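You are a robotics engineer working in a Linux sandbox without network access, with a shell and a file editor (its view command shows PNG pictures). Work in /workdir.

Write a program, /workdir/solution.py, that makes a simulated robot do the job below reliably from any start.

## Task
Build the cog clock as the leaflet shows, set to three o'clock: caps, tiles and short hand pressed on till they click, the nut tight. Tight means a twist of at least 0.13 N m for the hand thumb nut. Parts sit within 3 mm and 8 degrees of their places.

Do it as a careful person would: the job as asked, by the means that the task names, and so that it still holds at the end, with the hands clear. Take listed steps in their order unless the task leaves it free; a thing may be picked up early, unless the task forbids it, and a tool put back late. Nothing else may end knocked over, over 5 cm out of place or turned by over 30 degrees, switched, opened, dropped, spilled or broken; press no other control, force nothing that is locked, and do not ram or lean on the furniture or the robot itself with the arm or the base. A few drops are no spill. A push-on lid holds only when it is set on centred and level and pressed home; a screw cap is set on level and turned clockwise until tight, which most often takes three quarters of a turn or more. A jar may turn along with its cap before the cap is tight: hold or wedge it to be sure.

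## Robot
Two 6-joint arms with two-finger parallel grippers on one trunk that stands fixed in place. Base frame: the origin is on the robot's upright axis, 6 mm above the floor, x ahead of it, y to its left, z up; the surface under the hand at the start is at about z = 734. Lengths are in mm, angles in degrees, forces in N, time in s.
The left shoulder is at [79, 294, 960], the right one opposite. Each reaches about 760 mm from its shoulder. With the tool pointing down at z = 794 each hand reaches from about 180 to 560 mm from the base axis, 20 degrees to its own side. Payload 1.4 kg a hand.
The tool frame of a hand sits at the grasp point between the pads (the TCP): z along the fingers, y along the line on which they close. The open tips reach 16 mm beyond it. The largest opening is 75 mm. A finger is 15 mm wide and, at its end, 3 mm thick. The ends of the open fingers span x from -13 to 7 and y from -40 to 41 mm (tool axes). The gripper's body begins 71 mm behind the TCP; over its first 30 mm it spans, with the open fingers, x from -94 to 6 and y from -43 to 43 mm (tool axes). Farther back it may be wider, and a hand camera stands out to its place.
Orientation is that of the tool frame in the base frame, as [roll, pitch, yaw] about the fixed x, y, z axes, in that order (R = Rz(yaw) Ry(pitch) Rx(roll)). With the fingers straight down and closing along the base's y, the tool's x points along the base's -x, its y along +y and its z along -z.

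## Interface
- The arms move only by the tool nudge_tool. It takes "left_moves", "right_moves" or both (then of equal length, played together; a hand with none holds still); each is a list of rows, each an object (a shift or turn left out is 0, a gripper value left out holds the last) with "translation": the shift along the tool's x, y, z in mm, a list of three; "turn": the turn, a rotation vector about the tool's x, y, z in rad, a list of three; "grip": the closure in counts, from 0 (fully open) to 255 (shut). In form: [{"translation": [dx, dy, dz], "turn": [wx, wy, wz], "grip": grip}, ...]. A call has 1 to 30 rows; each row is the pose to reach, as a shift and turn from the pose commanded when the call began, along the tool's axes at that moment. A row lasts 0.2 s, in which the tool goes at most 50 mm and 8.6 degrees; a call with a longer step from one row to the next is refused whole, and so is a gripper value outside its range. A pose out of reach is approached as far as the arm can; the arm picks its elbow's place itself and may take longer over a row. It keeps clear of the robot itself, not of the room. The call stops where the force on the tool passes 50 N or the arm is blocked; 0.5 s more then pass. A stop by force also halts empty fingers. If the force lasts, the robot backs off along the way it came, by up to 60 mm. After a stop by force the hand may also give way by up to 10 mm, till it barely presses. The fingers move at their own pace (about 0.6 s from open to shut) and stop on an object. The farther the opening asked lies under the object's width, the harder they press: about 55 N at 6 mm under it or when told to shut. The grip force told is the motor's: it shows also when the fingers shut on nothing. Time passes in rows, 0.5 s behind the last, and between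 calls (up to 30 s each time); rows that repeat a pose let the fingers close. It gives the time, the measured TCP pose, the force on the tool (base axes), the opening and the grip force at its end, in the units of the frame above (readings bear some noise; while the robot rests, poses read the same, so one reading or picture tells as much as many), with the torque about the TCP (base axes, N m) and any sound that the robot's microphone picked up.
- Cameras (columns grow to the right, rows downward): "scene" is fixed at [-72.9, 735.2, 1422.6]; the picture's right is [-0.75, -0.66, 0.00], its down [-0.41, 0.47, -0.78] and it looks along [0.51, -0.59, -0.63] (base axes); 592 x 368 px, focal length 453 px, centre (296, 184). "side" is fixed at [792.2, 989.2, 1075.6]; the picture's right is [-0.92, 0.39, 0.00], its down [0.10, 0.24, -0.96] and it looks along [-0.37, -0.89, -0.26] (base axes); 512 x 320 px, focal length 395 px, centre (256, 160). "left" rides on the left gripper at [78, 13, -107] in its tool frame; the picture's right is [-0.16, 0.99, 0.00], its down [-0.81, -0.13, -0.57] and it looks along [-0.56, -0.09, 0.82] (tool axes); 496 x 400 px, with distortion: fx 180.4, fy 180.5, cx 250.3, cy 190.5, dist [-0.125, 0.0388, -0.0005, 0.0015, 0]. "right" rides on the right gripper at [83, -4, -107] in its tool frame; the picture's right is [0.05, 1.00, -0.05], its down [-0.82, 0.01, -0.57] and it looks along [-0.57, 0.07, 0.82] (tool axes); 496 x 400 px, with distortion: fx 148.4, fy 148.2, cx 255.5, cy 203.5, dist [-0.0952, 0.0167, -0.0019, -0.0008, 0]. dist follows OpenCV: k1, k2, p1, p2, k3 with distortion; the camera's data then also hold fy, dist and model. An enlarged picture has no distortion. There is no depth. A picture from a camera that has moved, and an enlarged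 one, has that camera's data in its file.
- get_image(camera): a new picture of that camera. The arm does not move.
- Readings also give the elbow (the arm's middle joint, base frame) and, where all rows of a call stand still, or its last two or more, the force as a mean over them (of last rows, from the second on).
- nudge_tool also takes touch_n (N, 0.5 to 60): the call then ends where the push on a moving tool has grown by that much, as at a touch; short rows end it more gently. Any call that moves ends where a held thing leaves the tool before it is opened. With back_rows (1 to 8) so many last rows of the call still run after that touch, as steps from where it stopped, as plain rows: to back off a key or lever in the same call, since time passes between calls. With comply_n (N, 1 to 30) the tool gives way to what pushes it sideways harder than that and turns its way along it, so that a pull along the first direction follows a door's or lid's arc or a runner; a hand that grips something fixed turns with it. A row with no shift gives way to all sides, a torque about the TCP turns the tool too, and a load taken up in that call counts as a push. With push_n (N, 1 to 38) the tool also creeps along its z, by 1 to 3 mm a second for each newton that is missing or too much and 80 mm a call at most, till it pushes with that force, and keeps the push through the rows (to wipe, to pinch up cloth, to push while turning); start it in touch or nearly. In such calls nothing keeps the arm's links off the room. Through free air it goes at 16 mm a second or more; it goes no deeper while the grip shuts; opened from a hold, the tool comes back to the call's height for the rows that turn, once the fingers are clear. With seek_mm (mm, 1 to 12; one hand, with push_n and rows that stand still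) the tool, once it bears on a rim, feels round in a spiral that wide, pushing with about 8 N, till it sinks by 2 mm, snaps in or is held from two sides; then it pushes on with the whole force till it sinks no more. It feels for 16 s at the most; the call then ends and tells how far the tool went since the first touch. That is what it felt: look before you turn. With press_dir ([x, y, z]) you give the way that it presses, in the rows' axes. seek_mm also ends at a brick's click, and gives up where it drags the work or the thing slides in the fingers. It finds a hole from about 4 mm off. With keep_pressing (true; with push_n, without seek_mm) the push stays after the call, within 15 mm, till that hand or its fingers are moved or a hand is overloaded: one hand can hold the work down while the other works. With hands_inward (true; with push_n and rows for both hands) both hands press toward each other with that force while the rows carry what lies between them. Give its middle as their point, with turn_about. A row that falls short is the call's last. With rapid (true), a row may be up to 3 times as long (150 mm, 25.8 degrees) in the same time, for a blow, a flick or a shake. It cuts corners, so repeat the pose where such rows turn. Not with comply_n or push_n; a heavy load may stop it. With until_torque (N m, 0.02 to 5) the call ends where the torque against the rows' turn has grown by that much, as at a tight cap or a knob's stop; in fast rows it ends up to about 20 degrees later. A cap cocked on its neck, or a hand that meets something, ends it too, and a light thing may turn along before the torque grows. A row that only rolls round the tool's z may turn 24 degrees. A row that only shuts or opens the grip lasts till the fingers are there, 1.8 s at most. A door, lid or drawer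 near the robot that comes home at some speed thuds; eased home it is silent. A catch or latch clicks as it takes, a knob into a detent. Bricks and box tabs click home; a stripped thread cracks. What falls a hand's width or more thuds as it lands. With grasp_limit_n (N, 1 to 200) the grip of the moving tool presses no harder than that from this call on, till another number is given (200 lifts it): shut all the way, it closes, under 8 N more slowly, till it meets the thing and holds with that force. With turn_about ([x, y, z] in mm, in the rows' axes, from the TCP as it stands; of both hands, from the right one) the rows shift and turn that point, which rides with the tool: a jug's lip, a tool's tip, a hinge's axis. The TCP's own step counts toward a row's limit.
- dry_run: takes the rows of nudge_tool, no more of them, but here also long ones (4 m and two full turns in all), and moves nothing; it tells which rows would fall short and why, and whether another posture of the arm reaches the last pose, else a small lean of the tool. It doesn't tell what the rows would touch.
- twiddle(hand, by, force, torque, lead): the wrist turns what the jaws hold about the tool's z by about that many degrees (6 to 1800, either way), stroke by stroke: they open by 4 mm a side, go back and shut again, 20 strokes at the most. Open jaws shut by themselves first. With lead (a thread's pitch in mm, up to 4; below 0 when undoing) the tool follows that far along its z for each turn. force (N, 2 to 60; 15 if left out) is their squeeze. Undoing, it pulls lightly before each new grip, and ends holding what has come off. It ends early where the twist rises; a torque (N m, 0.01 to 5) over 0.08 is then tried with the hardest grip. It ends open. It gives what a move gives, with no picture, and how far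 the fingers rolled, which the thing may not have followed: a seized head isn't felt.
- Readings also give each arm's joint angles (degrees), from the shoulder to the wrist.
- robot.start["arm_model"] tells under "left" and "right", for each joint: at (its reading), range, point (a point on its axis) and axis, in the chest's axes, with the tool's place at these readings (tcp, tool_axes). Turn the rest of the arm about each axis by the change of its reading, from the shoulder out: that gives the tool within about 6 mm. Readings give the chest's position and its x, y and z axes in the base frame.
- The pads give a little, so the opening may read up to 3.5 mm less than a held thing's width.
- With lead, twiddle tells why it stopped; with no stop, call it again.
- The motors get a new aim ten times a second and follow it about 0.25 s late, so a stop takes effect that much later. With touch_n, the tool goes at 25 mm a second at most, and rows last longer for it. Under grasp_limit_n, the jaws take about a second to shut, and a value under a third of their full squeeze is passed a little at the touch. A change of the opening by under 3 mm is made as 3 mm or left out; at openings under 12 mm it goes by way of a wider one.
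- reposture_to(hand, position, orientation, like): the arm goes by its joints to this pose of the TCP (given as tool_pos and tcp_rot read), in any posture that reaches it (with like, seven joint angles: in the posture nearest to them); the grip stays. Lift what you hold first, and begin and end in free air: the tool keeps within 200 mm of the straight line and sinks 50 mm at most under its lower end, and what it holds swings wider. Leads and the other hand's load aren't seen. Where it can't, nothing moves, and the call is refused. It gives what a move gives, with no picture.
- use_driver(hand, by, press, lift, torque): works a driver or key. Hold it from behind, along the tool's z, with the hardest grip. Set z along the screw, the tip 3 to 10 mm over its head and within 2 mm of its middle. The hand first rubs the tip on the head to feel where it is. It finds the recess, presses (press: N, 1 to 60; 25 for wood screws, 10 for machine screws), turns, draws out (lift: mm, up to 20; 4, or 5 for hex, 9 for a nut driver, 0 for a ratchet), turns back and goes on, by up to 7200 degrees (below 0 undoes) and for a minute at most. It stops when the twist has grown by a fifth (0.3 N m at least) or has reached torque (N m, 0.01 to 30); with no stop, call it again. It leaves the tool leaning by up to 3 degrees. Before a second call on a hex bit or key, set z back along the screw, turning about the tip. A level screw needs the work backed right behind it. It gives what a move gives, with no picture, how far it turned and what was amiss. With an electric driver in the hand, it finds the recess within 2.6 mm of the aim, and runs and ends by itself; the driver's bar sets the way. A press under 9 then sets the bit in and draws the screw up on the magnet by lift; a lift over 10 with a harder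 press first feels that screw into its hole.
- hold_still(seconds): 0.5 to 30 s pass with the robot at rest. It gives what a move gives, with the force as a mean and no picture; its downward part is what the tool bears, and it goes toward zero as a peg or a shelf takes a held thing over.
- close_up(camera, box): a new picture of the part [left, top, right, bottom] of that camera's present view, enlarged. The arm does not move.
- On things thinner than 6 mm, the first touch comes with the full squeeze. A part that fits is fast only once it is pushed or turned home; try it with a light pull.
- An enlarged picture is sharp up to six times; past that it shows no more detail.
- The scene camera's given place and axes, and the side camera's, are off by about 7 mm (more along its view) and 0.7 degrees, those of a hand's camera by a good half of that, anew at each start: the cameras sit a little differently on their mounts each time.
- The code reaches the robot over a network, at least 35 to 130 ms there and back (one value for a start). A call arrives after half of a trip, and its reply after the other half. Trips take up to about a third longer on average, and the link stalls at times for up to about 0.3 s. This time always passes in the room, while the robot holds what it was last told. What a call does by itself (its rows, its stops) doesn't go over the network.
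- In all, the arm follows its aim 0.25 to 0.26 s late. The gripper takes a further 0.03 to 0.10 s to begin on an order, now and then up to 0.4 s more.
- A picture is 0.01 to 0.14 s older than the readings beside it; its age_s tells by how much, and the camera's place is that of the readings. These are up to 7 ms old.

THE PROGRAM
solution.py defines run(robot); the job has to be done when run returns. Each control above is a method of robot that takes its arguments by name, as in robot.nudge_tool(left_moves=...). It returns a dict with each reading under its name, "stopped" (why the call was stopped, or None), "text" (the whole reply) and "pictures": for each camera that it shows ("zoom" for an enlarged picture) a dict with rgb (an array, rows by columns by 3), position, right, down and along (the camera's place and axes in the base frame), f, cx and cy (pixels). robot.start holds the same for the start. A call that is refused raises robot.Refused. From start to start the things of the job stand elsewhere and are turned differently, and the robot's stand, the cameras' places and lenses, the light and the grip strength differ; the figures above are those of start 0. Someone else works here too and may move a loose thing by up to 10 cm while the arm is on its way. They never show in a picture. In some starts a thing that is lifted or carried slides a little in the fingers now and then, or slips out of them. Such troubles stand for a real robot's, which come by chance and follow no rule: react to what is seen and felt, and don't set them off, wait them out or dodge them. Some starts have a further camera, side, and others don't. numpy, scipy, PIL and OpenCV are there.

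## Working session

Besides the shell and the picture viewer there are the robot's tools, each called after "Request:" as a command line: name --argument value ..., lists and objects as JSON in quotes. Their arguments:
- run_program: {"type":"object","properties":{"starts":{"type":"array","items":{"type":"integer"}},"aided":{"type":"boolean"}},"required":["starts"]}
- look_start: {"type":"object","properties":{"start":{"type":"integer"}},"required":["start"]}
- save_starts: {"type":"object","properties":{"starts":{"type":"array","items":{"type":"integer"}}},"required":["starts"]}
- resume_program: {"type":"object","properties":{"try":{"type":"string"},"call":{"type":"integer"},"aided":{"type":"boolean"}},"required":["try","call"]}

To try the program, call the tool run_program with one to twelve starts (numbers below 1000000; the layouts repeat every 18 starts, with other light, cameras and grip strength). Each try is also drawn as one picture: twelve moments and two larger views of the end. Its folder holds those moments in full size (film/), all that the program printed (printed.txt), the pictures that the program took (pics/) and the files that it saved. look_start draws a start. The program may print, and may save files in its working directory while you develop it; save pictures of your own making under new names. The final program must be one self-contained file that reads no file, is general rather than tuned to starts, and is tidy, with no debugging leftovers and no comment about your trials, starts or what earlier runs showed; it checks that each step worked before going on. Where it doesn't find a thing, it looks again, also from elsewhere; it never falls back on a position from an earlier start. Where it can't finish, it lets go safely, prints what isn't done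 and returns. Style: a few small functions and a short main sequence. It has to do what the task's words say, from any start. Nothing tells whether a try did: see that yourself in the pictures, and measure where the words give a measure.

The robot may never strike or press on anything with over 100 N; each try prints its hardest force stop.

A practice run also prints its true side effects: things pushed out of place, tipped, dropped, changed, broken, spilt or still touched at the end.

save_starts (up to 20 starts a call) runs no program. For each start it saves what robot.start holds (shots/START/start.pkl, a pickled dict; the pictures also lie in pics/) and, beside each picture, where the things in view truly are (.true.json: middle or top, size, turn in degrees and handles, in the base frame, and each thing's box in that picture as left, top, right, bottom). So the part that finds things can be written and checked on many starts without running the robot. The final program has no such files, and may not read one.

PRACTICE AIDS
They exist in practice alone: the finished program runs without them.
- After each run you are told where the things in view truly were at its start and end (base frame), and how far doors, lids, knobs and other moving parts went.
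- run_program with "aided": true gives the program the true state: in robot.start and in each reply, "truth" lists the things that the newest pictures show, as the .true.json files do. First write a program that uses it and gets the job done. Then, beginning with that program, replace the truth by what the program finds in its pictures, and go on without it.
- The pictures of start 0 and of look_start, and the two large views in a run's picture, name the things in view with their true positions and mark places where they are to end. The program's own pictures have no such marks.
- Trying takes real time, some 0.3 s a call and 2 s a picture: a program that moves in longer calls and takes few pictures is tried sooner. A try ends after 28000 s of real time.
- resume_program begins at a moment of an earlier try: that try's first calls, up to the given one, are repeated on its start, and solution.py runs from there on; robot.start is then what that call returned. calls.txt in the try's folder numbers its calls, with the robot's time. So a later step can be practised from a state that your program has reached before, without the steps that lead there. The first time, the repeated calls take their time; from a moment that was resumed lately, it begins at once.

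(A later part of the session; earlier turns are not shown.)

```bash
cd /workdir && wc -l src/*.py && cat src/a_geometry.py src/b_edges.py src/c_kit.py src/d_view.py
```

```text
   73 src/a_geometry.py
   91 src/b_edges.py
   89 src/c_kit.py
  212 src/d_view.py
   72 src/e_linkage.py
   47 src/f_hand.py
  133 src/g_bench.py
  195 src/h_arm.py
   92 src/i_calibrate.py
  145 src/j_find.py
  134 src/k_plan.py
  432 src/l_handle.py
 1715 total
"""Builds the cog clock: finds each part by its edges, then steers it onto its pin by sight and touch."""
import contextlib
import itertools
import re

import cv2
import numpy as np
from scipy.ndimage import maximum_filter1d
from scipy.optimize import least_squares
from scipy.spatial import KDTree
from scipy.spatial.transform import Rotation

X, Y, Z = np.eye(3)


# ---------------------------------------------------------------- poses (4 x 4, mm and degrees)

def shift(*offset):
    pose = np.eye(4)
    pose[:3, 3] = np.ravel(offset)
    return pose


def turn(vector):
    pose = np.eye(4)
    pose[:3, :3] = cv2.Rodrigues(np.radians(vector))[0]
    return pose


def turn_of(pose):
    return Rotation.from_matrix(pose[:3, :3]).as_rotvec(degrees=True)


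def at(position, attitude):
    pose = np.eye(4)
    pose[:3, :3], pose[:3, 3] = attitude[:3, :3], position
    return pose


def inverse(pose):
    return at(-pose[:3, :3].T @ pose[:3, 3], pose.T)


def apply(pose, points):
    return np.asarray(points, float) @ pose[:3, :3].T + pose[:3, 3]


def norm(vectors):
    return np.linalg.norm(vectors, axis=-1)


def unit(vectors):
    return vectors / (norm(vectors)[..., None] + 1e-12)


def angle(a, b):
    return np.degrees(np.arccos(np.clip(unit(a) @ unit(b), -1, 1)))


def tilt(pose):
    return angle(pose[:3, 2], Z)


def level(pose):
    return at(pose[:3, 3], swing(pose[:3, 2], Z) @ pose)


def swing(a, b):
    """The shortest turn that takes direction a to direction b."""
    axis = np.cross(a, b)
    return turn(unit(axis if norm(axis) > 1e-9 else np.cross(a, [.6, .7, .4])) * angle(a, b))


# ---------------------------------------------------------------- shapes as tables of edge points

# A row holds: point, tangent, the normals of the two faces that meet there, kind, and polarity
# (1 where the picture is brighter on the left of the tangent, -1 where darker, 0 where it may be either).
RIDGE, GROOVE, OUTLINE = 0, 1, 2


def circle(radius=1.0, count=36):
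    a = np.linspace(0, 2 * np.pi, count, endpoint=False)
    return radius / np.cos(np.pi / count) * np.c_[np.cos(a), np.sin(a)]


def rounded_box(length, width, radius):
    a = np.radians([q * 90 + d for q in range(4) for d in (0, 30, 60, 90)])
    corners = np.repeat([[1, 1], [-1, 1], [-1, -1], [1, -1]], 4, axis=0)
    return corners * [length / 2 - radius, width / 2 - radius] + radius * np.c_[np.cos(a), np.sin(a)]


def segment(a, b, normals, kind, polarity=0, step=1.6):
    count = max(1, round(norm(b - a) / step))
    return [[*(a + (b - a) * (i + .5) / count), *unit(b - a), *normals[0], *normals[1], kind, polarity]
            for i in range(count)]


def flat(polygon, z, polarity=0, step=1.6):
    """Edges of a figure on a face that looks up; polygons run anticlockwise."""
    points = np.c_[polygon, np.full(len(polygon), z)]
    return np.array([row for a, b in zip(points, np.roll(points, -1, 0))
                     for row in segment(a, b, (Z, Z), RIDGE, polarity, step)])


def loft(sections, stands=False):
    """Edges of a body given by its sections, (polygon, height) from the foot up."""
    rings = np.array([np.c_[polygon, np.full(len(polygon), z)] for polygon, z in sections])
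    after = np.roll(rings, -1, 1)
    walls = unit(np.cross((after - rings)[:-1], np.diff(rings, axis=0)))
    lid = np.tile(Z, (1, rings.shape[1], 1))
    faces = np.concatenate([lid if stands else -lid, walls, lid])
    rows = []
    for level, i in np.ndindex(rings.shape[:2]):
        kind = GROOVE if stands and level == 0 else RIDGE
        rows += segment(rings[level, i], after[level, i], faces[level:level + 2, i], kind)
        if level:
            rows += segment(rings[level - 1, i], rings[level, i], walls[level - 1, [i - 1, i]], OUTLINE)
    return np.array(rows)


def solid(polygon, profile, stands=False):
    return loft([(np.multiply(polygon, factor), z) for factor, z in profile], stands)


def moved(edges, pose):
    edges = edges.copy()
    edges[:, :12] = (edges[:, :12].reshape(-1, 3) @ pose[:3, :3].T).reshape(-1, 12)
    edges[:, :3] += pose[:3, 3]
    return edges


def behind(points, eye, posts):
    """Which points are hidden from the eye by upright cylinders (x, y, radius, foot, top)."""
    hidden = np.zeros(len(points), bool)
    ray = eye - points + 1e-9
    for x, y, radius, foot, top in posts:
        ends = (np.array([[foot + .2], [top - .2]]) - points[:, 2]) / ray[:, 2]
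        first, last = np.clip(ends.min(0), 0, 1), np.clip(ends.max(0), 0, 1)
        offset = points[:, :2] - [x, y]
        nearest = np.clip(-(offset * ray[:, :2]).sum(1) / norm(ray[:, :2]) ** 2, first, last)
        hidden |= (last > first) & (norm(offset + nearest[:, None] * ray[:, :2]) < radius - .2)
    return hidden


class Shape:
    def __init__(self, edges, posts=()):
        self.edges, self.posts = np.vstack(edges), list(posts)

    def scaled(self, factor):
        return Shape([self.edges * np.r_[[factor] * 3, np.ones(11)]], np.multiply(self.posts, factor))

    def turned_part(self, radius):
        """The edges within the radius that look the same however the shape is turned about its axis."""
        out = norm(self.edges[:, :2])
        return Shape([self.edges[(abs((self.edges[:, :2] * self.edges[:, 3:5]).sum(1)) < .15 * out) & (out < radius)]])

    def visible(self, eye):
        e = self.edges
        view = eye - e[:, :3]
        one, two = (view * e[:, 6:9]).sum(1) > 0, (view * e[:, 9:12]).sum(1) > 0
        e = e[np.choose(e[:, 12].astype(int), [one | two, one & two, one != two])]
        return e[~behind(e[:, :3], eye, self.posts)]


# ---------------------------------------------------------------- the kit, at its nominal size

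FACE_HEIGHT, PANEL_RADIUS, MAT_THICKNESS, MAT_BORDER = 28, 120, 11, 8
PANEL_DISCS = np.array([(0, 0, PANEL_RADIUS, 0, 0), (0, 131, 14, 0, 0)])  # its face and its hanger, as posts


def polar(radius, angles):
    return np.c_[radius * np.cos(angles), radius * np.sin(angles)]


def on_dial(hour, radius, height=0):
    """A place in the panel's frame: z up from its face, y toward twelve o'clock."""
    return shift(radius * np.sin(hour * np.pi / 6), radius * np.cos(hour * np.pi / 6), height)


def panel_shape():
    def pin(radius, foot, top):
        return solid(circle(1, 12), [(radius, foot), (radius, top - 1.2), (radius - 1.2, top)], True)

    edges = [flat(circle(114, 120), 0, -1, 9), flat(circle(118, 120), 0, 1, 9), pin(2, 57, 64.6),
             solid(circle(1, 24), [(7, 0), (7, 40)], True), solid(circle(1, 18), [(4.5, 40), (4.5, 47.5)], True)]
    posts = [(0, 0, 7, 0, 40), (0, 0, 4.5, 40, 56), (0, 0, 2, 56, 65)]
    for hour in range(12):
        if hour % 3:
            edges.append(moved(flat(circle(3, 12), 0, 1), on_dial(hour, 100)))
        else:
            edges.append(moved(pin(2.5, 0, 5.8), on_dial(hour, 98)))
            posts.append((*on_dial(hour, 98)[:2, 3], 2.5, 0, 5))
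    for hour in range(0, 12, 2):
        place, (collar, top) = on_dial(hour, 50), (1, 11) if hour % 4 else (14, 32)
        edges += [moved(flat(circle(6, 24), collar, 1), place), moved(pin(2.5, collar, top), place)]
        posts += [(*place[:2, 3], 6, 0, collar), (*place[:2, 3], 2.5, collar, top)]
    return Shape(edges, posts)


def cog_shape(teeth, spokes, radius):
    flanks = 2 * np.pi / teeth * np.add.outer(np.arange(teeth), [-.308, -.141, .141, .308]).ravel()
    edges = [flat(polar(radius - np.tile([4, 0, 0, 4], teeth), flanks), 4, step=3),
             solid(circle(), [(8.9, 4), (8.9, 11.8)], True), flat(circle(2.95, 16), 12.2, -1)]
    half, across = np.pi / spokes, np.linspace(-1, 1, 7)
    for middle in half * np.arange(1, 2 * spokes, 2):
        window = [polar(r, middle + steps * (half - 2 / r))
                  for r, steps in ((radius - 9.1, across), (11.6, across[::-2]))]
        edges.append(flat(np.vstack(window), 4, step=2.5))
    return Shape(edges, [(0, 0, radius, 0, 4), (0, 0, 8.9, 4, 12)])


def strokes(lines, width, z):
    boxes = []
    for a, b in np.array(lines, float):
        side = unit(b - a)[::-1] * [width / 2, -width / 2]
        boxes.append(np.float32([a + side, b + side, b - side, a - side]))
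    edges = np.vstack([flat(box, z, -1) for box in boxes])
    return edges[[all(cv2.pointPolygonTest(box, tuple(p), True) < .05 for box in boxes) for p in edges[:, :2]]]


def hole_below(radius):
    return moved(flat(circle(radius, 20), 0), turn(180 * X))


def tile_shape(numeral, length):
    letters = {"I": (3.6, [(0, 0)]), "V": (9, [(0, -3.35), (0, 3.35)]), "X": (9, [(-3.7, 3.7), (3.7, -3.7)])}
    x, lines = -sum(letters[letter][0] for letter in numeral) / 2, []
    for width, legs in map(letters.get, numeral):
        lines += [[(x + width / 2 + foot, -6), (x + width / 2 + head, 6)] for foot, head in legs]
        x += width
    underline = [[(1.9 - length / 2, -7.4), (length / 2 - 1.9, -7.4)]]
    return Shape([solid(rounded_box(length, 18, 2), [(1, 0), (1, 10)]), hole_below(2.7),
                  strokes(lines, 2.06, 10.4), strokes(underline, 1.28, 10.4)],
                 [(k * (length / 2 - 9), 0, 9, 0, 10) for k in (-1, 1)])


def hand_shape(length, neck, spade, height, hole):
    half = [(neck + 7, spade), (neck, 1.8), (8, 2.8), (-8, 3.5), (-16, 4.1)]
    outline = np.array([(length, 0)] + half + [(x, -y) for x, y in half[::-1]])
    blade = [(x, 0, 1.5, 0, 2) for x in np.arange(-14, length - 2, 6)]
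    return Shape([solid(outline, [(1, 0), (1, 2)]), solid(circle(), [(9, 0), (9, height)]), flat(hole, height, -1, 1)],
                 [(0, 0, 9, -1, height)] + blade)


def cap_shape():
    return Shape([solid(circle(), [(8, .5), (8, 9), (5, 11)]), hole_below(2.7)], [(0, 0, 8, 0, 9)])


def nut_shape():
    return Shape([solid(circle(), [(8.6, .8), (8.6, 9.2), (7.8, 10)]), flat(circle(3.05, 16), 10),
                  flat(circle(2.3, 16), 9.3, -1), hole_below(2.5)], [(0, 0, 8.6, .8, 9.2)])


# ---------------------------------------------------------------- matching shapes to a picture

SPINS = np.array([turn(by * Z) for by in range(0, 360, 2)])
COMPASS = circle(1, 12)[:6]


def camera_pose(picture):
    u, _, v = np.linalg.svd(np.column_stack([picture["right"], picture["down"], picture["along"]]))
    return at(picture["position"], u @ v)


def edge_features(image):
    """Four channels: the doubled direction of colour edges, and the direction in which it gets brighter."""
    image = cv2.GaussianBlur(image, (0, 0), .7)
    light = cv2.GaussianBlur(image.mean(2), (0, 0), 2)[..., None] + 15
    gx, gy = (cv2.Scharr(image, -1, *order) / (32 * light) for order in ((1, 0), (0, 1)))
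    doubled = np.dstack([(gx * gx - gy * gy).sum(2), 2 * (gx * gy).sum(2)])
    rising = np.dstack([gx.mean(2), gy.mean(2)])
    floor = .03 ** 2 + .25 * cv2.dilate(norm(doubled), np.ones((5, 5)))
    return np.dstack([doubled / (norm(doubled) + floor)[..., None],
                      rising / np.sqrt(norm(rising) ** 2 + floor / 1.5)[..., None]])


def edge_codes(normals, polarity):
    nx, ny = normals.T
    either = polarity == 0
    return np.c_[either * (nx * nx - ny * ny), either * 2 * nx * ny, polarity * nx, polarity * ny]


def sample(image, pixels):
    grid = pixels.reshape(len(pixels), -1, 2).astype(np.float32)
    values = cv2.remap(image, grid, None, cv2.INTER_LINEAR, borderMode=cv2.BORDER_REPLICATE)
    return values.reshape(pixels.shape[:-1] + image.shape[2:])


def balanced(support, normals):
    """The support for edge points, averaged so that it is high only if edges of every direction have some."""
    weights = (normals @ COMPASS.T) ** 4
    return ((support @ weights / (weights.sum(0) + 3)).min(-1) + support.mean(-1)) / 2


class View:
    """An enlarged picture, with the camera's pose and a mask of what is clear of the robot's fingers."""

    def __init__(self, picture, pose):
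        self.image = picture["rgb"].astype(np.float32)
        self.smooth = cv2.GaussianBlur(self.image, (0, 0), .8)
        self.focal, self.centre = picture["f"], np.array([picture["cx"], picture["cy"]]) - .5
        self.pose = pose
        self.clear = np.pad(np.ones(np.subtract(self.image.shape[:2], 6), np.uint8), 3)
        self.cache = {}

    def project(self, points):
        local = apply(inverse(self.pose), points)
        return local[..., :2] / np.maximum(local[..., 2:], 1) * self.focal + self.centre

    def rays(self, pixels):
        flat_rays = (np.asarray(pixels) - self.centre) / self.focal
        return np.concatenate([flat_rays, np.ones_like(flat_rays[..., :1])], -1) @ self.pose[:3, :3].T

    def on_level(self, pixels, height):
        rays, eye = self.rays(pixels), self.pose[:3, 3]
        return eye + rays * (height - eye[2]) / np.minimum(rays[..., 2:], -1e-3)

    def depth(self, point):
        return (point - self.pose[:3, 3]) @ self.pose[:3, 2]

    def cover(self, corners):
        hull = cv2.convexHull(np.clip(self.project(corners), -2e4, 2e4).astype(np.int32))
        cv2.fillConvexPoly(self.clear, hull, 0)
        self.cache = {}

    def features(self, shrink, blur):
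        if (shrink, blur) not in self.cache:
            image, clear = (cv2.resize(layer, None, fx=1 / shrink, fy=1 / shrink, interpolation=cv2.INTER_AREA)
                            for layer in (self.image, self.clear))
            features = edge_features(image) * clear[..., None]
            self.cache[shrink, blur] = cv2.GaussianBlur(features, (0, 0), blur) if blur else features
        return self.cache[shrink, blur]

    def edges(self, shape, pose, masked=True):
        """The shape's edge points in sight: place, pixel, normal in the picture and polarity."""
        rows = shape.visible(apply(inverse(pose), self.pose[:3, 3]))
        points = apply(pose, rows[:, :3])
        pixels = self.project(points)
        along = unit(self.project(apply(pose, rows[:, :3] + .01 * rows[:, 3:6])) - pixels)
        keep = sample(self.clear, pixels) > 0 if masked and len(rows) else slice(None)
        return points[keep], pixels[keep], (along[:, ::-1] * [1, -1])[keep], rows[keep, 13]

    def quality(self, shape, pose):
        """How well edges of all directions bear the pose out: about 0 by chance, 0.5 for a good match."""
        _, pixels, normals, polarity = self.edges(shape, pose)
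        if len(pixels) < 12:
            return 0.
        shrink = int(np.clip(round(self.focal / self.depth(pose[:3, 3]) / 2.2), 1, 5))
        seen = sample(self.features(shrink, 0), (pixels + .5) / shrink - .5)
        in_sight = len(pixels) / len(self.edges(shape, pose, masked=False)[0])
        return balanced((seen * edge_codes(normals, polarity)).sum(1), normals) * min(in_sight / .55, 1)

    def warmth(self, point):
        """The log of red over blue round about a point."""
        ring = np.vstack([circle(4, 12), circle(6, 12)]) @ self.pose[:3, :2].T
        return np.clip(np.median(np.log(sample(self.smooth, self.project(point + ring)) + 10) @ [1, 0, -1]), -.6, .9)

    def slide(self, shape, pose, reach, grain):
        """Slides the shape across the line of sight, up to reach mm in steps of grain mm: [(score, pose), ...]."""
        depth = self.depth(pose[:3, 3])
        shrink = max(1, round(grain * self.focal / depth))
        features = self.features(shrink, .8)
        _, pixels, normals, polarity = self.edges(shape, pose, masked=False)
        cells = np.round((pixels + .5) / shrink - .5).astype(int)
        room = int(reach * self.focal / depth / shrink) + 1
        keep = ((cells > -room) & (cells < np.add(features.shape[1::-1], room - 1))).all(1)
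        if depth < 20 or not keep.any():
            return [(0., pose)]
        low, high = cells[keep].min(0), cells[keep].max(0) + 1
        (x, y), codes = (cells[keep] - low).T, edge_codes(normals, polarity)[keep]
        stamp = np.zeros((*(high - low)[::-1], 4), np.float32)
        np.add.at(stamp, (y, x), codes)
        window = cv2.warpAffine(features, np.c_[np.eye(2), room - low], tuple(map(int, high - low + 2 * room)))
        sums = cv2.matchTemplate(window, stamp, cv2.TM_CCORR).T
        summits = sums == cv2.dilate(sums, np.ones((3, 3)))
        peaks = np.argwhere(summits)[np.argsort(-sums[summits])[:12]]
        scores = balanced((window[y + peaks[:, 1:], x + peaks[:, :1]] * codes).sum(2), normals[keep]) * keep.mean()
        steps = (peaks - room) * shrink * depth / self.focal @ self.pose[:3, :2].T
        return [(scores[best], shift(steps[best]) @ pose) for best in np.argsort(-scores)[:4]]

    def spin(self, shape, pose):
        """The pose, turned about the shape's own axis to where it matches best."""
        rows = shape.edges[shape.edges[:, 11] > .99]
        ends = [self.project(apply(pose, points @ SPINS[:, :3, :3].transpose(0, 2, 1)))
                for points in (rows[:, :3], rows[:, :3] + .01 * rows[:, 3:6])]
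        normals = (unit(ends[1] - ends[0])[..., ::-1] * [1, -1]).reshape(-1, 2)
        shrink = max(1, round(.7 * self.focal / self.depth(pose[:3, 3])))
        seen = sample(self.features(shrink, .8), (ends[0] + .5) / shrink - .5)
        scores = (seen * edge_codes(normals, np.tile(rows[:, 13], len(SPINS))).reshape(seen.shape)).sum((1, 2))
        return pose @ SPINS[scores.argmax()]

    def offsets(self, shape, pose, reach):
        """Distances (px) from the shape's edges to the picture's, their weights and their slopes by the pose."""
        points, pixels, normals, polarity = self.edges(shape, pose)
        if len(points) == 0:
            return np.zeros(0), np.zeros(0), np.zeros((0, 6))
        steps = np.arange(-reach - 1, reach + 1.01, .5)
        lines = pixels[:, None] + steps[:, None] * normals[:, None]
        along = normals[:, None, ::-1] * [1.2, -1.2]
        profile = sum(sample(self.smooth, lines + k * along) for k in (-1, 0, 1)) / 3
        change, steps = profile[:, 2:] - profile[:, :-2], steps[1:-1]
        strength = norm(change) / (profile.mean((1, 2))[:, None] + 20) * (change.sum(2) * polarity[:, None] >= 0)
        before, here, after = strength[:, :-2], strength[:, 1:-1], strength[:, 2:]
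        merit = ((here > before) & (here >= after)) * np.sqrt(here) * np.exp(-(steps[1:-1] / reach) ** 2)
        best = np.arange(len(points)), merit.argmax(1)
        found = merit[best] > 0
        bend = np.minimum(before[best] - 2 * here[best] + after[best], -1e-9)
        offset = steps[1:-1][best[1]] + found * .25 * (before[best] - after[best]) / bend
        weight = found * np.clip(here[best] / .1, 0, 1) / (1 + (2 * offset / reach) ** 2) ** 2
        local = apply(inverse(self.pose), points)
        slope = np.c_[normals, -(normals * local[:, :2]).sum(1) / local[:, 2]] * self.focal / local[:, 2:]
        slope = slope @ self.pose[:3, :3].T
        return offset, weight, np.c_[np.radians(np.cross(points - pose[:3, 3], slope)), slope]


def fit(views, shape, pose, doubt, reaches=(8, 5, 3, 2)):
    """Draws the shape onto the pictures' edges; doubt is how far off its tilt, turn and place may be."""
    expected, prior = pose, np.repeat(doubt, (2, 1, 3)) ** -2.
    for reach in reaches:
        for _ in range(5):
            offset, weight, slope = map(np.concatenate, zip(*(view.offsets(shape, pose, reach) for view in views)))
            weight = weight * 2 / reach ** 2
            back = np.r_[turn_of(expected @ inverse(pose)), expected[:3, 3] - pose[:3, 3]]
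            step = np.linalg.solve(slope.T @ (slope * weight[:, None]) + np.diag(prior),
                                   slope.T @ (weight * offset) + prior * back)
            pose = at(pose[:3, 3] + step[3:], turn(step[:3]) @ pose)
            if np.all(abs(slope @ step) < reach / 15):
                break
    return pose


def match(view, shape, guesses, reach, doubt=(8, 8, 10), grain=.8, tries=3):
    """The best fit near any of the guessed poses: (quality, pose)."""
    slid = sorted((hit for guess in guesses for hit in view.slide(shape, guess, reach, grain)), key=lambda hit: -hit[0])
    fitted = [fit([view], shape, pose, doubt) for _, pose in slid[:tries]]
    return max(((view.quality(shape, pose), pose) for pose in fitted), key=lambda hit: hit[0])


def fit_rim(view, pose, radius, span):
    """Moves a rough pose of the panel so that its brass rim lies on the ring that the picture shows."""
    a, radii = np.radians(np.arange(0, 360, 3)), radius + np.arange(-span, span, .7)
    pixels = view.project(apply(pose, radii[:, None] * np.c_[np.cos(a), np.sin(a), 0 * a][:, None]))
    colour = np.log(sample(view.smooth, pixels) + 10)
    rise = colour[:, 4:] - colour[:, :-4]
    brass = np.clip(rise[..., 0], 0, 1) * (rise[..., 0] - rise[..., 2]) * sample(view.clear, pixels[:, 2:-2])
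    rows = np.flatnonzero(brass.max(1) > .03)
    if len(rows) < 20:
        return pose
    columns, a = brass[rows].argmax(1) + 2, a[rows]
    waves = np.c_[1 + 0 * a, np.cos(a), np.sin(a), np.cos(2 * a), np.sin(2 * a)]
    draws = np.random.default_rng(0).integers(len(rows), size=(300, 6))
    ovals = (np.linalg.pinv(waves[draws]) @ radii[columns][draws][..., None])[..., 0]
    close = abs(ovals @ waves.T - radii[columns]) < 2
    rays, eye = view.rays(pixels[rows, columns][close[close.sum(1).argmax()]]), view.pose[:3, 3]

    def misfit(change):
        back = inverse(pose @ at(change[3:], turn(change[:3])))
        origin, directions = apply(back, eye), rays @ back[:3, :3].T
        hits = origin - directions * origin[2] / directions[:, 2:]
        return np.r_[norm(hits) - radius, change * np.repeat([.15, .02], 3)]

    change = least_squares(misfit, np.zeros(6), loss="soft_l1").x
    return pose @ at(change[3:], turn(change[:3]))
```

```bash
cd /workdir && cat src/e_linkage.py src/f_hand.py src/g_bench.py src/h_arm.py
```

```text
# ---------------------------------------------------------------- the arms

DOWN = np.diag([-1., 1, -1, 1])


def tool_attitude(heading, lean=0):
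    """Fingers down, the camera on the side away from the heading; lean tips the fingers along the heading."""
    return turn(heading * Z) @ turn(-lean * Y) @ DOWN


class Linkage:
    """Forward and inverse kinematics of an arm's six joints."""

    HOME = np.array([0., 0, 90, 90, 90, 0])

    def __init__(self, model, chest):
        used = [0, 1, 3, 4, 5, 6]
        self.low, self.high = np.array(model["range"])[used].T
        self.zero, self.axes = np.array(model["at"])[used], unit(np.array(model["axis"])[used])
        self.points = np.array(model["point"])[used] + chest
        attitude = Rotation.from_matrix(np.transpose(model["tool_axes"])).as_matrix()
        self.tool = at(np.add(model["tcp"], chest), attitude)
        links = self.links(self.HOME)
        self.points = np.array([apply(link, point) for link, point in zip(links, self.points)])
        self.axes = np.array([link[:3, :3] @ axis for link, axis in zip(links, self.axes)]).round()
        self.tool, self.zero = links[-1] @ self.tool, self.HOME
        self.wrist = np.r_[self.points[5, :2], self.points[4, 2], 1]

    def links(self, angles):
        turns = [shift(point) @ turn(axis * change) @ shift(-point)
                 for point, axis, change in zip(self.points, self.axes, angles - self.zero)]
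        return list(itertools.accumulate(turns, np.matmul))

    def forward(self, angles):
        return self.links(angles)[-1] @ self.tool

    def levers(self, angles, point):
        """How far a point of the hand moves along each axis (columns) for a radian of each joint (rows)."""
        return np.array([np.cross(link[:3, :3] @ axis, point - apply(link, origin))
                         for link, origin, axis in zip(self.links(angles), self.points, self.axes)])

    def heading(self, point):
        x, y = point[:2] - self.points[0, :2]
        return np.degrees(np.arctan2(y, x))

    def solve(self, poses):
        """Joint angles for a stack of tool poses, and the degrees left to the nearest limit (< 0: out of reach)."""
        base, shoulder, elbow, pitch = self.points[:4]
        change = poses @ inverse(self.tool)
        wrist = (change @ self.wrist)[:, :3] - base
        out = norm(wrist[:, :2])
        heading = np.arctan2(wrist[:, 1], wrist[:, 0]) - (self.wrist[1] - base[1]) / out
        attitude = Rotation.from_rotvec(np.outer(-heading, Z)) * Rotation.from_matrix(change[:, :3, :3])
        slope, sway, roll = attitude.as_euler("YXZ").T

        def planar(vector):
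            return vector[0] - 1j * vector[2]

        upper, fore, hand = planar(elbow - shoulder), planar(pitch - elbow), planar(self.wrist[:3] - pitch)
        span = out - 1j * wrist[:, 2] - planar(shoulder - base) - hand * np.exp(1j * slope)
        cosine = (abs(span) ** 2 - abs(upper) ** 2 - abs(fore) ** 2) / (2 * abs(upper * fore))
        bend = np.arccos(np.clip(cosine, -1, 1))
        fold = bend - np.angle(fore / upper)
        lift = np.angle(span / (upper + fore * np.exp(1j * fold)))
        angles = self.HOME + self.axes.sum(1) * np.degrees(np.c_[heading, lift, fold, slope - lift - fold, sway, roll])
        stretch = np.where(cosine < 1, np.degrees(bend) - 8, -8 - 100 * (cosine - 1))
        return angles, np.minimum(np.minimum(angles - self.low, self.high - angles).min(1), stretch)

    def angles(self, pose):
        return self.solve(pose[None])[0][0]


# ---------------------------------------------------------------- the gripper, in its tool frame

WIDEST, FINGERTIP = 75, 16
PLAY = 12  # how much wider than a part the jaws stand when they come for it or leave it
FINGER = [(-71, -94, 6, 20), (-55, -94, 6, 20), (-45, -58, 6, 20), (-35, -41, 6, 16.8), (-12.6, -26.4, 6, 7.45),
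          (14.5, -8.8, 6, 2.54), (16, -7.86, 4.5, 1.54)]  # sections: z, from x, to x, thickness


def finger_sections(opening, side):
    inner = opening / 2 + .2
    return [(np.array([(back, inner), (front, inner), (front, inner + thick), (back, inner + min(thick, 5))])[::side]
             * [1, side], z) for z, back, front, thick in FINGER]


def fingers_shape(opening):
    edges = np.vstack([loft(finger_sections(opening, side)[3:]) for side in (1, -1)])
    edges[:, 12] = OUTLINE
    return Shape([edges[edges[:, 2] > -34]])


def block(low, high):
    (x0, y0, z0), (x1, y1, z1) = low, high
    return np.array([(x, y, z) for z in (z0, z1) for x, y in ((x0, y0), (x1, y0), (x1, y1), (x0, y1))], float)


def gripper_blocks(opening):
    """The fingers and their housing, as blocks of eight corners."""
    rings = [[np.c_[polygon, [z] * 4] for polygon, z in finger_sections(opening, side)] for side in (1, -1)]
    return [np.vstack(pair) for finger in rings for pair in zip(finger, finger[1:])] + [
        block((-94, -45, -130), (6, 45, -71))]


def skin(corners, step):
    """Points all over the faces of a block."""
    cube = corners[[0, 1, 3, 2, 4, 5, 7, 6]].reshape(2, 2, 2, 3)
    shares = [np.linspace([1, 0], [0, 1], int(norm(np.diff(cube, axis=k)).max() / step) + 2) for k in range(3)]
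    points = np.einsum("ai,bj,ck,ijkn->abcn", *shares, cube)
    return points[np.pad(np.zeros(np.subtract(points.shape[:3], 2), bool), 1, constant_values=True)]


def hand_points(opening, mount):
    camera = apply(mount, block((-15, -15, -33), (15, 15, 0)))
    rod, wrist = block((0, -8, -128), (85, 8, -112)), block((-84, -40, -280), (-4, 40, -130))
    return np.vstack([skin(corners, 4 if corners[:, 2].min() > -40 else 9)
                      for corners in gripper_blocks(opening) + [camera, rod]] + [skin(wrist, 25)])


# ---------------------------------------------------------------- what stands on the bench

NOMINAL_PANEL = panel_shape()
WARMTH = {"teal": -.5, "silver": 0, "copper": .8, "blue": -.5, "red": .8, "gold": .7,
          "cap": .8, "tile": .12, "short": .1, "long": .1, "nut": .65}
STEADY_SIDES = {"tile": (0, 360, 90), "short": (22.5, 360, 45)}  # headings at which a part does not roll in the pads


class Part:
    """A piece of the kit. Its frame lies at the foot of its hole; pose is None while its place is not known."""

    def __init__(self, name, kind, shape, seat, pin_top, sides, height, scale):
        self.name, self.kind, self.shape = name, kind, shape.scaled(scale)
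        self.seat, self.pin = at(seat[:3, 3] * scale, seat), (pin_top - seat[2, 3]) * scale
        self.sides, self.middle = np.multiply(sides, scale), height * scale / 2 * Z
        self.collar = {"cog": 4.3, "cap": 3, "tile": 3.3}.get(kind, 2.1)  # the fingertips' height over its foot
        self.points = np.vstack([self.shape.edges[::2, :3], self.shape.edges[1::4, :3] * [1, 1, 0]])
        self.radius, self.warmth = norm(self.points[:, :2]).max(), WARMTH[name.split()[0]]
        self.hub = self.shape.turned_part(21 if kind == "cog" else 10) if kind in ("cog", "hand") else None
        self.round = kind in ("cog", "cap", "nut")
        self.headings = np.arange(*STEADY_SIDES.get(name.split()[0], (0, 360, 15)))
        self.poor_closing = {"hand": X, "tile": unit(np.cross(Z, seat[:3, 3]))}.get(kind, 0 * X)
        self.clicks = kind in ("cap", "tile") or name == "short hand"
        self.pose, self.trust, self.last_seen, self.done = None, 0, None, False
        self.proud = 0  # how far above its seat it was last seen
        self.missed = []  # poses of the tool in which the fingers shut on nothing

    def lose(self, pose):
        self.pose, self.trust, self.last_seen, self.done = None, 0, apply(pose, self.middle), False


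def kit(scale):
    """The parts in the leaflet's order, with the sides and heights between which the fingers can take them."""
    cogs = [("teal", 6, 16, 6, 28), ("silver", 2, 24, 4, 27.5), ("copper", 10, 20, 5, 29),
            ("blue", 4, 22, 5, 27), ("red", 8, 14, 3, 26.5), ("gold", 12, 18, 6, 29)]
    tiles = [("IX", 9, 27), ("VI", 6, 24), ("III", 3, 21), ("XII", 12, 30)]
    rows = [(f"{colour} cog", "cog", cog_shape(*form), on_dial(hour, 50, 1 if hour % 4 else 14),
             11 if hour % 4 else 32, (18, 18), 12) for colour, hour, *form in cogs]
    rows += [(f"cap at {hour}", "cap", cap_shape(), on_dial(hour, 50, 26), 32, (16, 16), 11) for hour in (4, 8, 12)]
    rows += [(f"tile {numeral}", "tile", tile_shape(numeral, length), on_dial(hour, 98), 6, (length, 18), 10)
             for numeral, hour, length in tiles]
    rows += [("short hand", "hand", hand_shape(60.3, 36.2, 7, 9, circle(4.9)), shift(0, 0, 40), 65, (18, 18), 9),
             ("long hand", "hand", hand_shape(86.3, 62.2, 5, 8, rounded_box(8, 5.54, .01)),
              shift(0, 0, 49) @ turn(90 * Z), 65, (18, 18), 8),
             ("nut", "nut", nut_shape(), shift(0, 0, 57), 65, (17, 17), 10)]
    return [Part(*row, scale) for row in rows]


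class Bench:
    """The panel's pose, the parts, and a map of how high things stand."""

    CELL, CORNER, CELLS = 1.5, np.array([140, -560]), (520, 820)

    def __init__(self):
        self.panel, self.scale, self.shape, self.parts = None, 1., NOMINAL_PANEL, []
        self.mat_pose, self.mat = None, np.array([[-370., -160], [370, 150]])
        self.clicked = False  # whether the part being put on has been heard to click

    def set_out(self, panel, scale):
        self.panel, self.scale, self.mat_pose = panel, scale, panel @ shift(-FACE_HEIGHT * scale * Z)
        self.shape, self.parts = NOMINAL_PANEL.scaled(scale), kit(scale)

    def move_panel(self, pose):
        self.panel = at((*pose[:2, 3], self.panel[2, 3]), level(pose))
        for part in self.parts:
            if part.done:
                part.pose = self.panel @ part.seat

    def cells(self, points):
        return np.clip((points[..., :2] - self.CORNER) / self.CELL, 0, np.subtract(self.CELLS, 1)).round().astype(int)

    def local(self, points):
        return (points[..., :2] - self.mat_pose[:2, 3]) @ self.mat_pose[:2, :2]

    def inset(self, points):
        """How far the points lie within the mat's edge."""
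        local = self.local(points)
        return np.minimum(local - self.mat[0], self.mat[1] - local).min(-1)

    def ground(self, points):
        return self.mat_pose[2, 3] - MAT_THICKNESS * (self.inset(points) < 0)

    def way_out(self, points):
        """The level shift that frees the points from the panel's overhang, so that they can be lifted past it."""
        local, discs = apply(inverse(self.panel), points), PANEL_DISCS * self.scale
        out = unit(local[norm(local[:, :2]).argmin(), :2])
        free = (way for way in itertools.count(0, 3)
                if (norm(local[:, None, :2] + way * out - discs[:, :2]) > discs[:, 2] + 12).all())
        return self.panel[:3, :2] @ out * next(free) * (local[:, 2].mean() < -10)

    def dial(self):
        """The panel's shape with the hubs, caps and tiles on it, as far as they leave each other in sight."""
        built = [part for part in self.parts if part.done]
        posts = [(*apply(part.seat, (x, y, 0))[:2], radius, foot + part.seat[2, 3], top + part.seat[2, 3])
                 for part in built for x, y, radius, foot, top in part.shape.posts]
        marks = [moved((part.shape.turned_part(10) if part.kind == "cog" else part.shape).edges[::2], part.seat)
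                 for part in built if part.kind in ("cog", "cap", "tile")]
        return Shape([self.shape.edges] + marks, self.shape.posts + posts)

    def unhidden(self, view, shape, pose):
        """The shape without the edges that the clock hides from the camera, and the share that is left."""
        local, eye = inverse(self.panel) @ pose, apply(inverse(self.panel), view.pose[:3, 3])
        posts = [np.add(post, (0, 0, 1.5, 0, 1.5)) for post in self.dial().posts if norm(post[:2] - local[:2, 3]) > 14]
        rest = Shape([shape.edges[~behind(apply(local, shape.edges[:, :3]), eye, posts)]], shape.posts)
        return rest, len(view.edges(rest, pose)[0]) / max(len(view.edges(shape, pose)[0]), 1)

    def relief(self, margin, without=None):
        """Heights over a grid of the bench, with the leaflet and the robot's shelf, all widened by the margin."""
        if self.panel is None:
            return np.zeros(self.CELLS, np.float32)
        places = np.moveaxis(np.indices(self.CELLS), 0, -1) * self.CELL + self.CORNER
        heights = np.float32(self.ground(places) + np.clip((self.local(places)[..., 1] - 240) * 2.4, 0, 300))
        heights[places[..., 0] < 170] = 895
        for thing, pose in [(self, self.panel)] + [(part, part.pose) for part in self.parts if part is not without]:
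            posts = thing.shape.posts + list(PANEL_DISCS * self.scale) * (thing is self)
            for x, y, radius, foot, top in posts if pose is not None else []:
                ends = apply(pose, [(x, y, foot), (x, y, top)])
                (i, j), (k, m) = self.cells(ends.mean(0) + [[-radius - 2], [radius + 2]])
                inside = norm(places[i:k, j:m] - ends.mean(0)[:2]) < radius + .5
                summit = ends[:, 2].max() + radius * norm(pose[:2, 2])
                heights[i:k, j:m] = np.maximum(heights[i:k, j:m], inside * summit)
        width, widen = 2 * round(abs(margin) / self.CELL) + 1, cv2.dilate if margin > 0 else cv2.erode
        return widen(heights, cv2.getStructuringElement(cv2.MORPH_ELLIPSE, (width, width)))

    def headroom(self, relief, points, poses):
        """For each of the poses, the least height of the points over the relief."""
        if len(poses) > 100:
            return np.concatenate([self.headroom(relief, points, half) for half in np.array_split(poses, 2)])
        placed = np.float32(points) @ np.float32(poses[:, :3, :3].transpose(0, 2, 1)) + poses[:, None, :3, 3]
        cells = self.cells(placed)
        return (placed[..., 2] - relief[cells[..., 0], cells[..., 1]]).min(1)


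# ---------------------------------------------------------------- moving and looking

class Failure(Exception):
    """The job cannot be finished."""


class Setback(Failure):
    """A step did not work out; it may be tried again."""


def between(a, b, share):
    return at(a[:3, 3] + share * (b[:3, 3] - a[:3, 3]), turn(share * turn_of(b @ inverse(a))) @ a)


def paced(poses, stride, sweep=7.5):
    """Even steps of at most stride mm and sweep degrees along a line of poses, without its first."""
    costs = [max(norm(b[:3, 3] - a[:3, 3]) / stride, norm(turn_of(b @ inverse(a))) / sweep, 1e-6)
             for a, b in zip(poses, poses[1:])]
    total = np.r_[0, np.cumsum(costs)]
    marks = np.interp(np.linspace(0, total[-1], int(total[-1]) + 2)[1:-1], total, range(len(poses)))
    return [between(poses[int(mark)], poses[int(mark) + 1], mark % 1) for mark in marks] + [poses[-1]]


class Arm:
    """One arm. Its poses are true ones: the motors' readings with the joints' offsets added."""

    LAG = np.array([.2, .5, .45, .7, .7, .8])  # degrees by which friction holds each joint back
    GIVE = np.degrees(1 / np.array([300, 330, 400, 28, 28, 28]))  # degrees for each N m

    def __init__(self, robot, side, bench):
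        self.robot, self.side, self.bench = robot, side, bench
        self.linkage = Linkage(robot.start["arm_model"][side], robot.start["chest position"])
        self.lens, self.offsets = robot.start["pictures"][side], np.zeros(6)
        self.partner, self.parked = None, False
        self.note(robot.start)
        self.order, self.order_known, self.jaws = self.reading, False, WIDEST
        self.bracket = self.mount = inverse(self.reading) @ camera_pose(self.lens)
        self.part, self.hold = None, None

    def note(self, reply):
        attitude = Rotation.from_euler("xyz", reply[f"{self.side}_tcp_rot"], degrees=True).as_matrix()
        self.reading, self.opening = at(reply[f"{self.side}_tool_pos"], attitude), reply[f"{self.side}_opening"]
        self.force, self.reply = np.array(reply[f"{self.side}_contact_force"]), reply
        self.listen(reply)

    def twist(self, point):
        """The torque on the hand (N m) about the upright through a point."""
        return self.reply[f"{self.side}_wrist_torque"][2] + np.cross(self.pose[:3, 3] - point, self.force)[2] / 1000

    def listen(self, reply):
        self.bench.clicked |= bool(re.search("heard:.*(snap|click)", reply.get("text") or ""))

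    def offset(self, pose, sign=1):
        return self.linkage.forward(self.linkage.angles(pose) + sign * self.offsets)

    @property
    def pose(self):
        return self.offset(self.reading)

    @property
    def aim(self):
        return self.offset(self.order)

    def play(self, poses, jaws=None, **options):
        """Goes through the poses, one to a row where the steps allow it."""
        self.jaws = self.jaws if jaws is None else jaws
        marks = [self.order] + [self.offset(self.within_reach(pose), -1) for pose in poses]
        orders = [order for pair in zip(marks, marks[1:]) for order in paced(pair, 48, 8.3)]
        for first in range(0, len(orders), 30):
            steps = inverse(self.order) @ orders[first:first + 30]
            rows = [{"translation": step[:3, 3].tolist(), "turn": np.radians(turn_of(step)).tolist(),
                     "grip": round(255 * (1 - self.jaws / WIDEST))} for step in steps]
            self.note(self.robot.nudge_tool(**{f"{self.side}_moves": rows}, **options))
            self.order = orders[first + len(rows) - 1]
            if self.reply["stopped"] or "out of reach" in self.reply["text"]:
                for arm in (self, self.partner):
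                    arm.note(self.reply)
                    arm.order, arm.order_known = arm.reading, False
                break

    def grip(self, jaws, **options):
        self.play([self.aim] * 2, jaws, **options)

    def glide(self, pose, stride=10):
        self.play(paced([self.aim, pose], stride))

    def creep(self, pose):
        """Makes up, a little at a time, for what the fingertips fall short of the pose, unless they are held back."""
        for _ in range(8):
            error = apply(pose - self.pose, FINGERTIP * Z)
            if norm(error) < 1.2 or norm(self.force) > 18:
                break
            self.play([shift(unit(error) * min(.6 * norm(error), 1.3)) @ self.aim])

    def shaken(self, pose):
        """A dying shake about the pose, which frees the joints of their friction."""
        angles = self.linkage.angles(pose)
        sizes = np.linspace(1.8, .5, 8) * (-1) ** np.arange(8)
        return [self.linkage.forward(angles + size * self.LAG) for size in sizes] + [pose]

    def stirred(self, start, end):
        """A way between two poses on which the wrist makes the fingertips circle by a few millimetres."""
        return [self.linkage.forward(self.linkage.angles(self.within_reach(between(start, end, row / 10)))
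                                     + 1.7 * self.LAG * [0, 0, 0, np.cos(1.4 * row), np.sin(1.4 * row), 0])
                for row in range(11)] + [end]

    def loaded(self, pose, force):
        """The pose to order so that the fingertips, held back at this pose, push with the force (a vector)."""
        angles = self.linkage.angles(pose)
        torques = self.linkage.levers(angles, apply(pose, FINGERTIP * Z)) @ force / 1000
        return self.linkage.forward(angles + self.GIVE * torques)

    def within_reach(self, pose):
        """The pose, leant outward about the fingertips as far as it takes to reach it."""
        axis, tip = turn(self.linkage.heading(pose[:3, 3]) * Z)[:3, 1], apply(pose, FINGERTIP * Z)
        for lean in range(60):
            leant = shift(tip) @ turn(-lean * axis) @ shift(-tip) @ pose
            if self.linkage.solve(leant[None])[1][0] > 0:
                return leant
        raise Setback(f"the {self.side} arm cannot reach there")

    def anchor(self):
        """Orders the present pose outright, since rows count from the last order and any stop leaves it unknown."""
        attitude = Rotation.from_matrix(self.order[:3, :3]).as_euler("xyz", degrees=True)
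        with contextlib.suppress(self.robot.Refused):
            self.note(self.robot.reposture_to(hand=self.side, position=self.order[:3, 3].tolist(),
                                              orientation=attitude.tolist(),
                                              like=list(self.reply[f"{self.side}_joint angles"])))
            self.order_known = True

    def park(self):
        if not self.parked:
            self.cross(at(self.linkage.points[0] * [1, 1.2, 0] + [250, 0, 980], tool_attitude(0)))
            self.parked = True

    def travel(self, goal, **options):
        self.partner.park()
        self.parked = False
        self.cross(goal, **options)

    def cross(self, goal, jaws=None, settle=False):
        """Goes up, across and down to the goal; it keeps low, but is up a full row ahead of what is in the way."""
        start, bench = self.aim, self.bench
        first, last = self.linkage.angles(start), self.linkage.angles(goal)
        count = int(max(norm((goal - start)[:3, 3]) / 6, abs(last - first).max() / 1.5)) + 2
        line = np.array([self.linkage.forward(angles) for angles in np.linspace(first, last, count)])
        points = hand_points(max(self.opening, jaws or 0), self.mount)
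        if self.part:
            points = np.vstack([points, apply(self.hold, self.part.points)])
        lowest = line[:, 2, 3] + 20 - bench.headroom(bench.relief(20, self.part), points, line)
        heights = np.maximum(line[:, 2, 3], maximum_filter1d(lowest, 13))
        line[:, 2, 3] = np.minimum(np.maximum.accumulate(heights), np.maximum.accumulate(heights[::-1])[::-1])
        up, across, down = ([self.within_reach(pose) for pose in leg] for leg in
                            (paced([start, line[0]], 5), line, paced([line[-1], goal], 5)))
        rows = paced([start] + up, 20) + up[-1:]
        if not self.order_known:
            self.play(rows)
            self.anchor()
            rows = []
        rows += paced(across, 30) + across[-1:] + paced(across[-1:] + down, 15)
        self.play(rows + (self.shaken(rows[-1]) if settle else rows[-1:]), jaws)
        if self.reply["stopped"] or "other arm" in self.reply["text"]:
            raise Setback(self.reply["stopped"] or "the arms are in each other's way")

    def look(self, centre, radius):
        """An enlarged picture of what lies within the radius of a point."""
        lens, middle = self.lens, apply(inverse(self.pose @ self.mount), centre)
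        rim = middle + radius * np.array([X, -X, .8 * Y, -.8 * Y])
        rays = np.c_[np.clip(rim[:, :2] / max(middle[2], 1), -1.8, 1.8), np.ones(4)]
        matrix = np.array([[lens["f"], 0, lens["cx"]], [0, lens["fy"], lens["cy"]], [0, 0, 1]])
        pixels = cv2.projectPoints(rays, np.zeros(3), np.zeros(3), matrix, np.array(lens["dist"]))[0][:, 0]
        low, high = np.clip([pixels.min(0), pixels.max(0)], 0, lens["rgb"].shape[1::-1]).round()
        if min(high - low) < 12:
            raise Setback("the place is out of the camera's sight")
        reply = self.robot.close_up(camera=self.side, box=np.r_[low, high].tolist())
        self.listen(reply)
        picture = reply["pictures"]["zoom"]
        tool = self.offset(camera_pose(picture) @ inverse(self.bracket))
        view = View(picture, tool @ self.mount)
        for corners in gripper_blocks(self.opening):
            view.cover(apply(tool, corners + .7 * np.sign(corners - corners.mean(0))))
        return view

    def viewpoints(self, centre, distance):
        """Poses from which the camera sees the point past the fingertips, the most upright first."""
        heading = self.linkage.heading(centre)
        choices = sorted(itertools.product(range(-10, 61, 5), (0, -20, 20), (0, -40, 40, -80, 80)),
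                         key=lambda c: abs(c[0]) + abs(c[1]) + abs(c[2]) / 4)
        sight = self.mount[:3, 3] + distance * unit(np.array([-.17, 0, 1]))
        poses = np.array([shift(centre) @ tool_attitude(heading, lean) @ turn(sway * X) @ turn(roll * Z) @ shift(-sight)
                          for lean, sway, roll in choices])
        poses = poses[self.linkage.solve(poses)[1] > 8]
        return poses[self.bench.headroom(self.bench.relief(14), hand_points(WIDEST, self.mount), poses) > 25]
```

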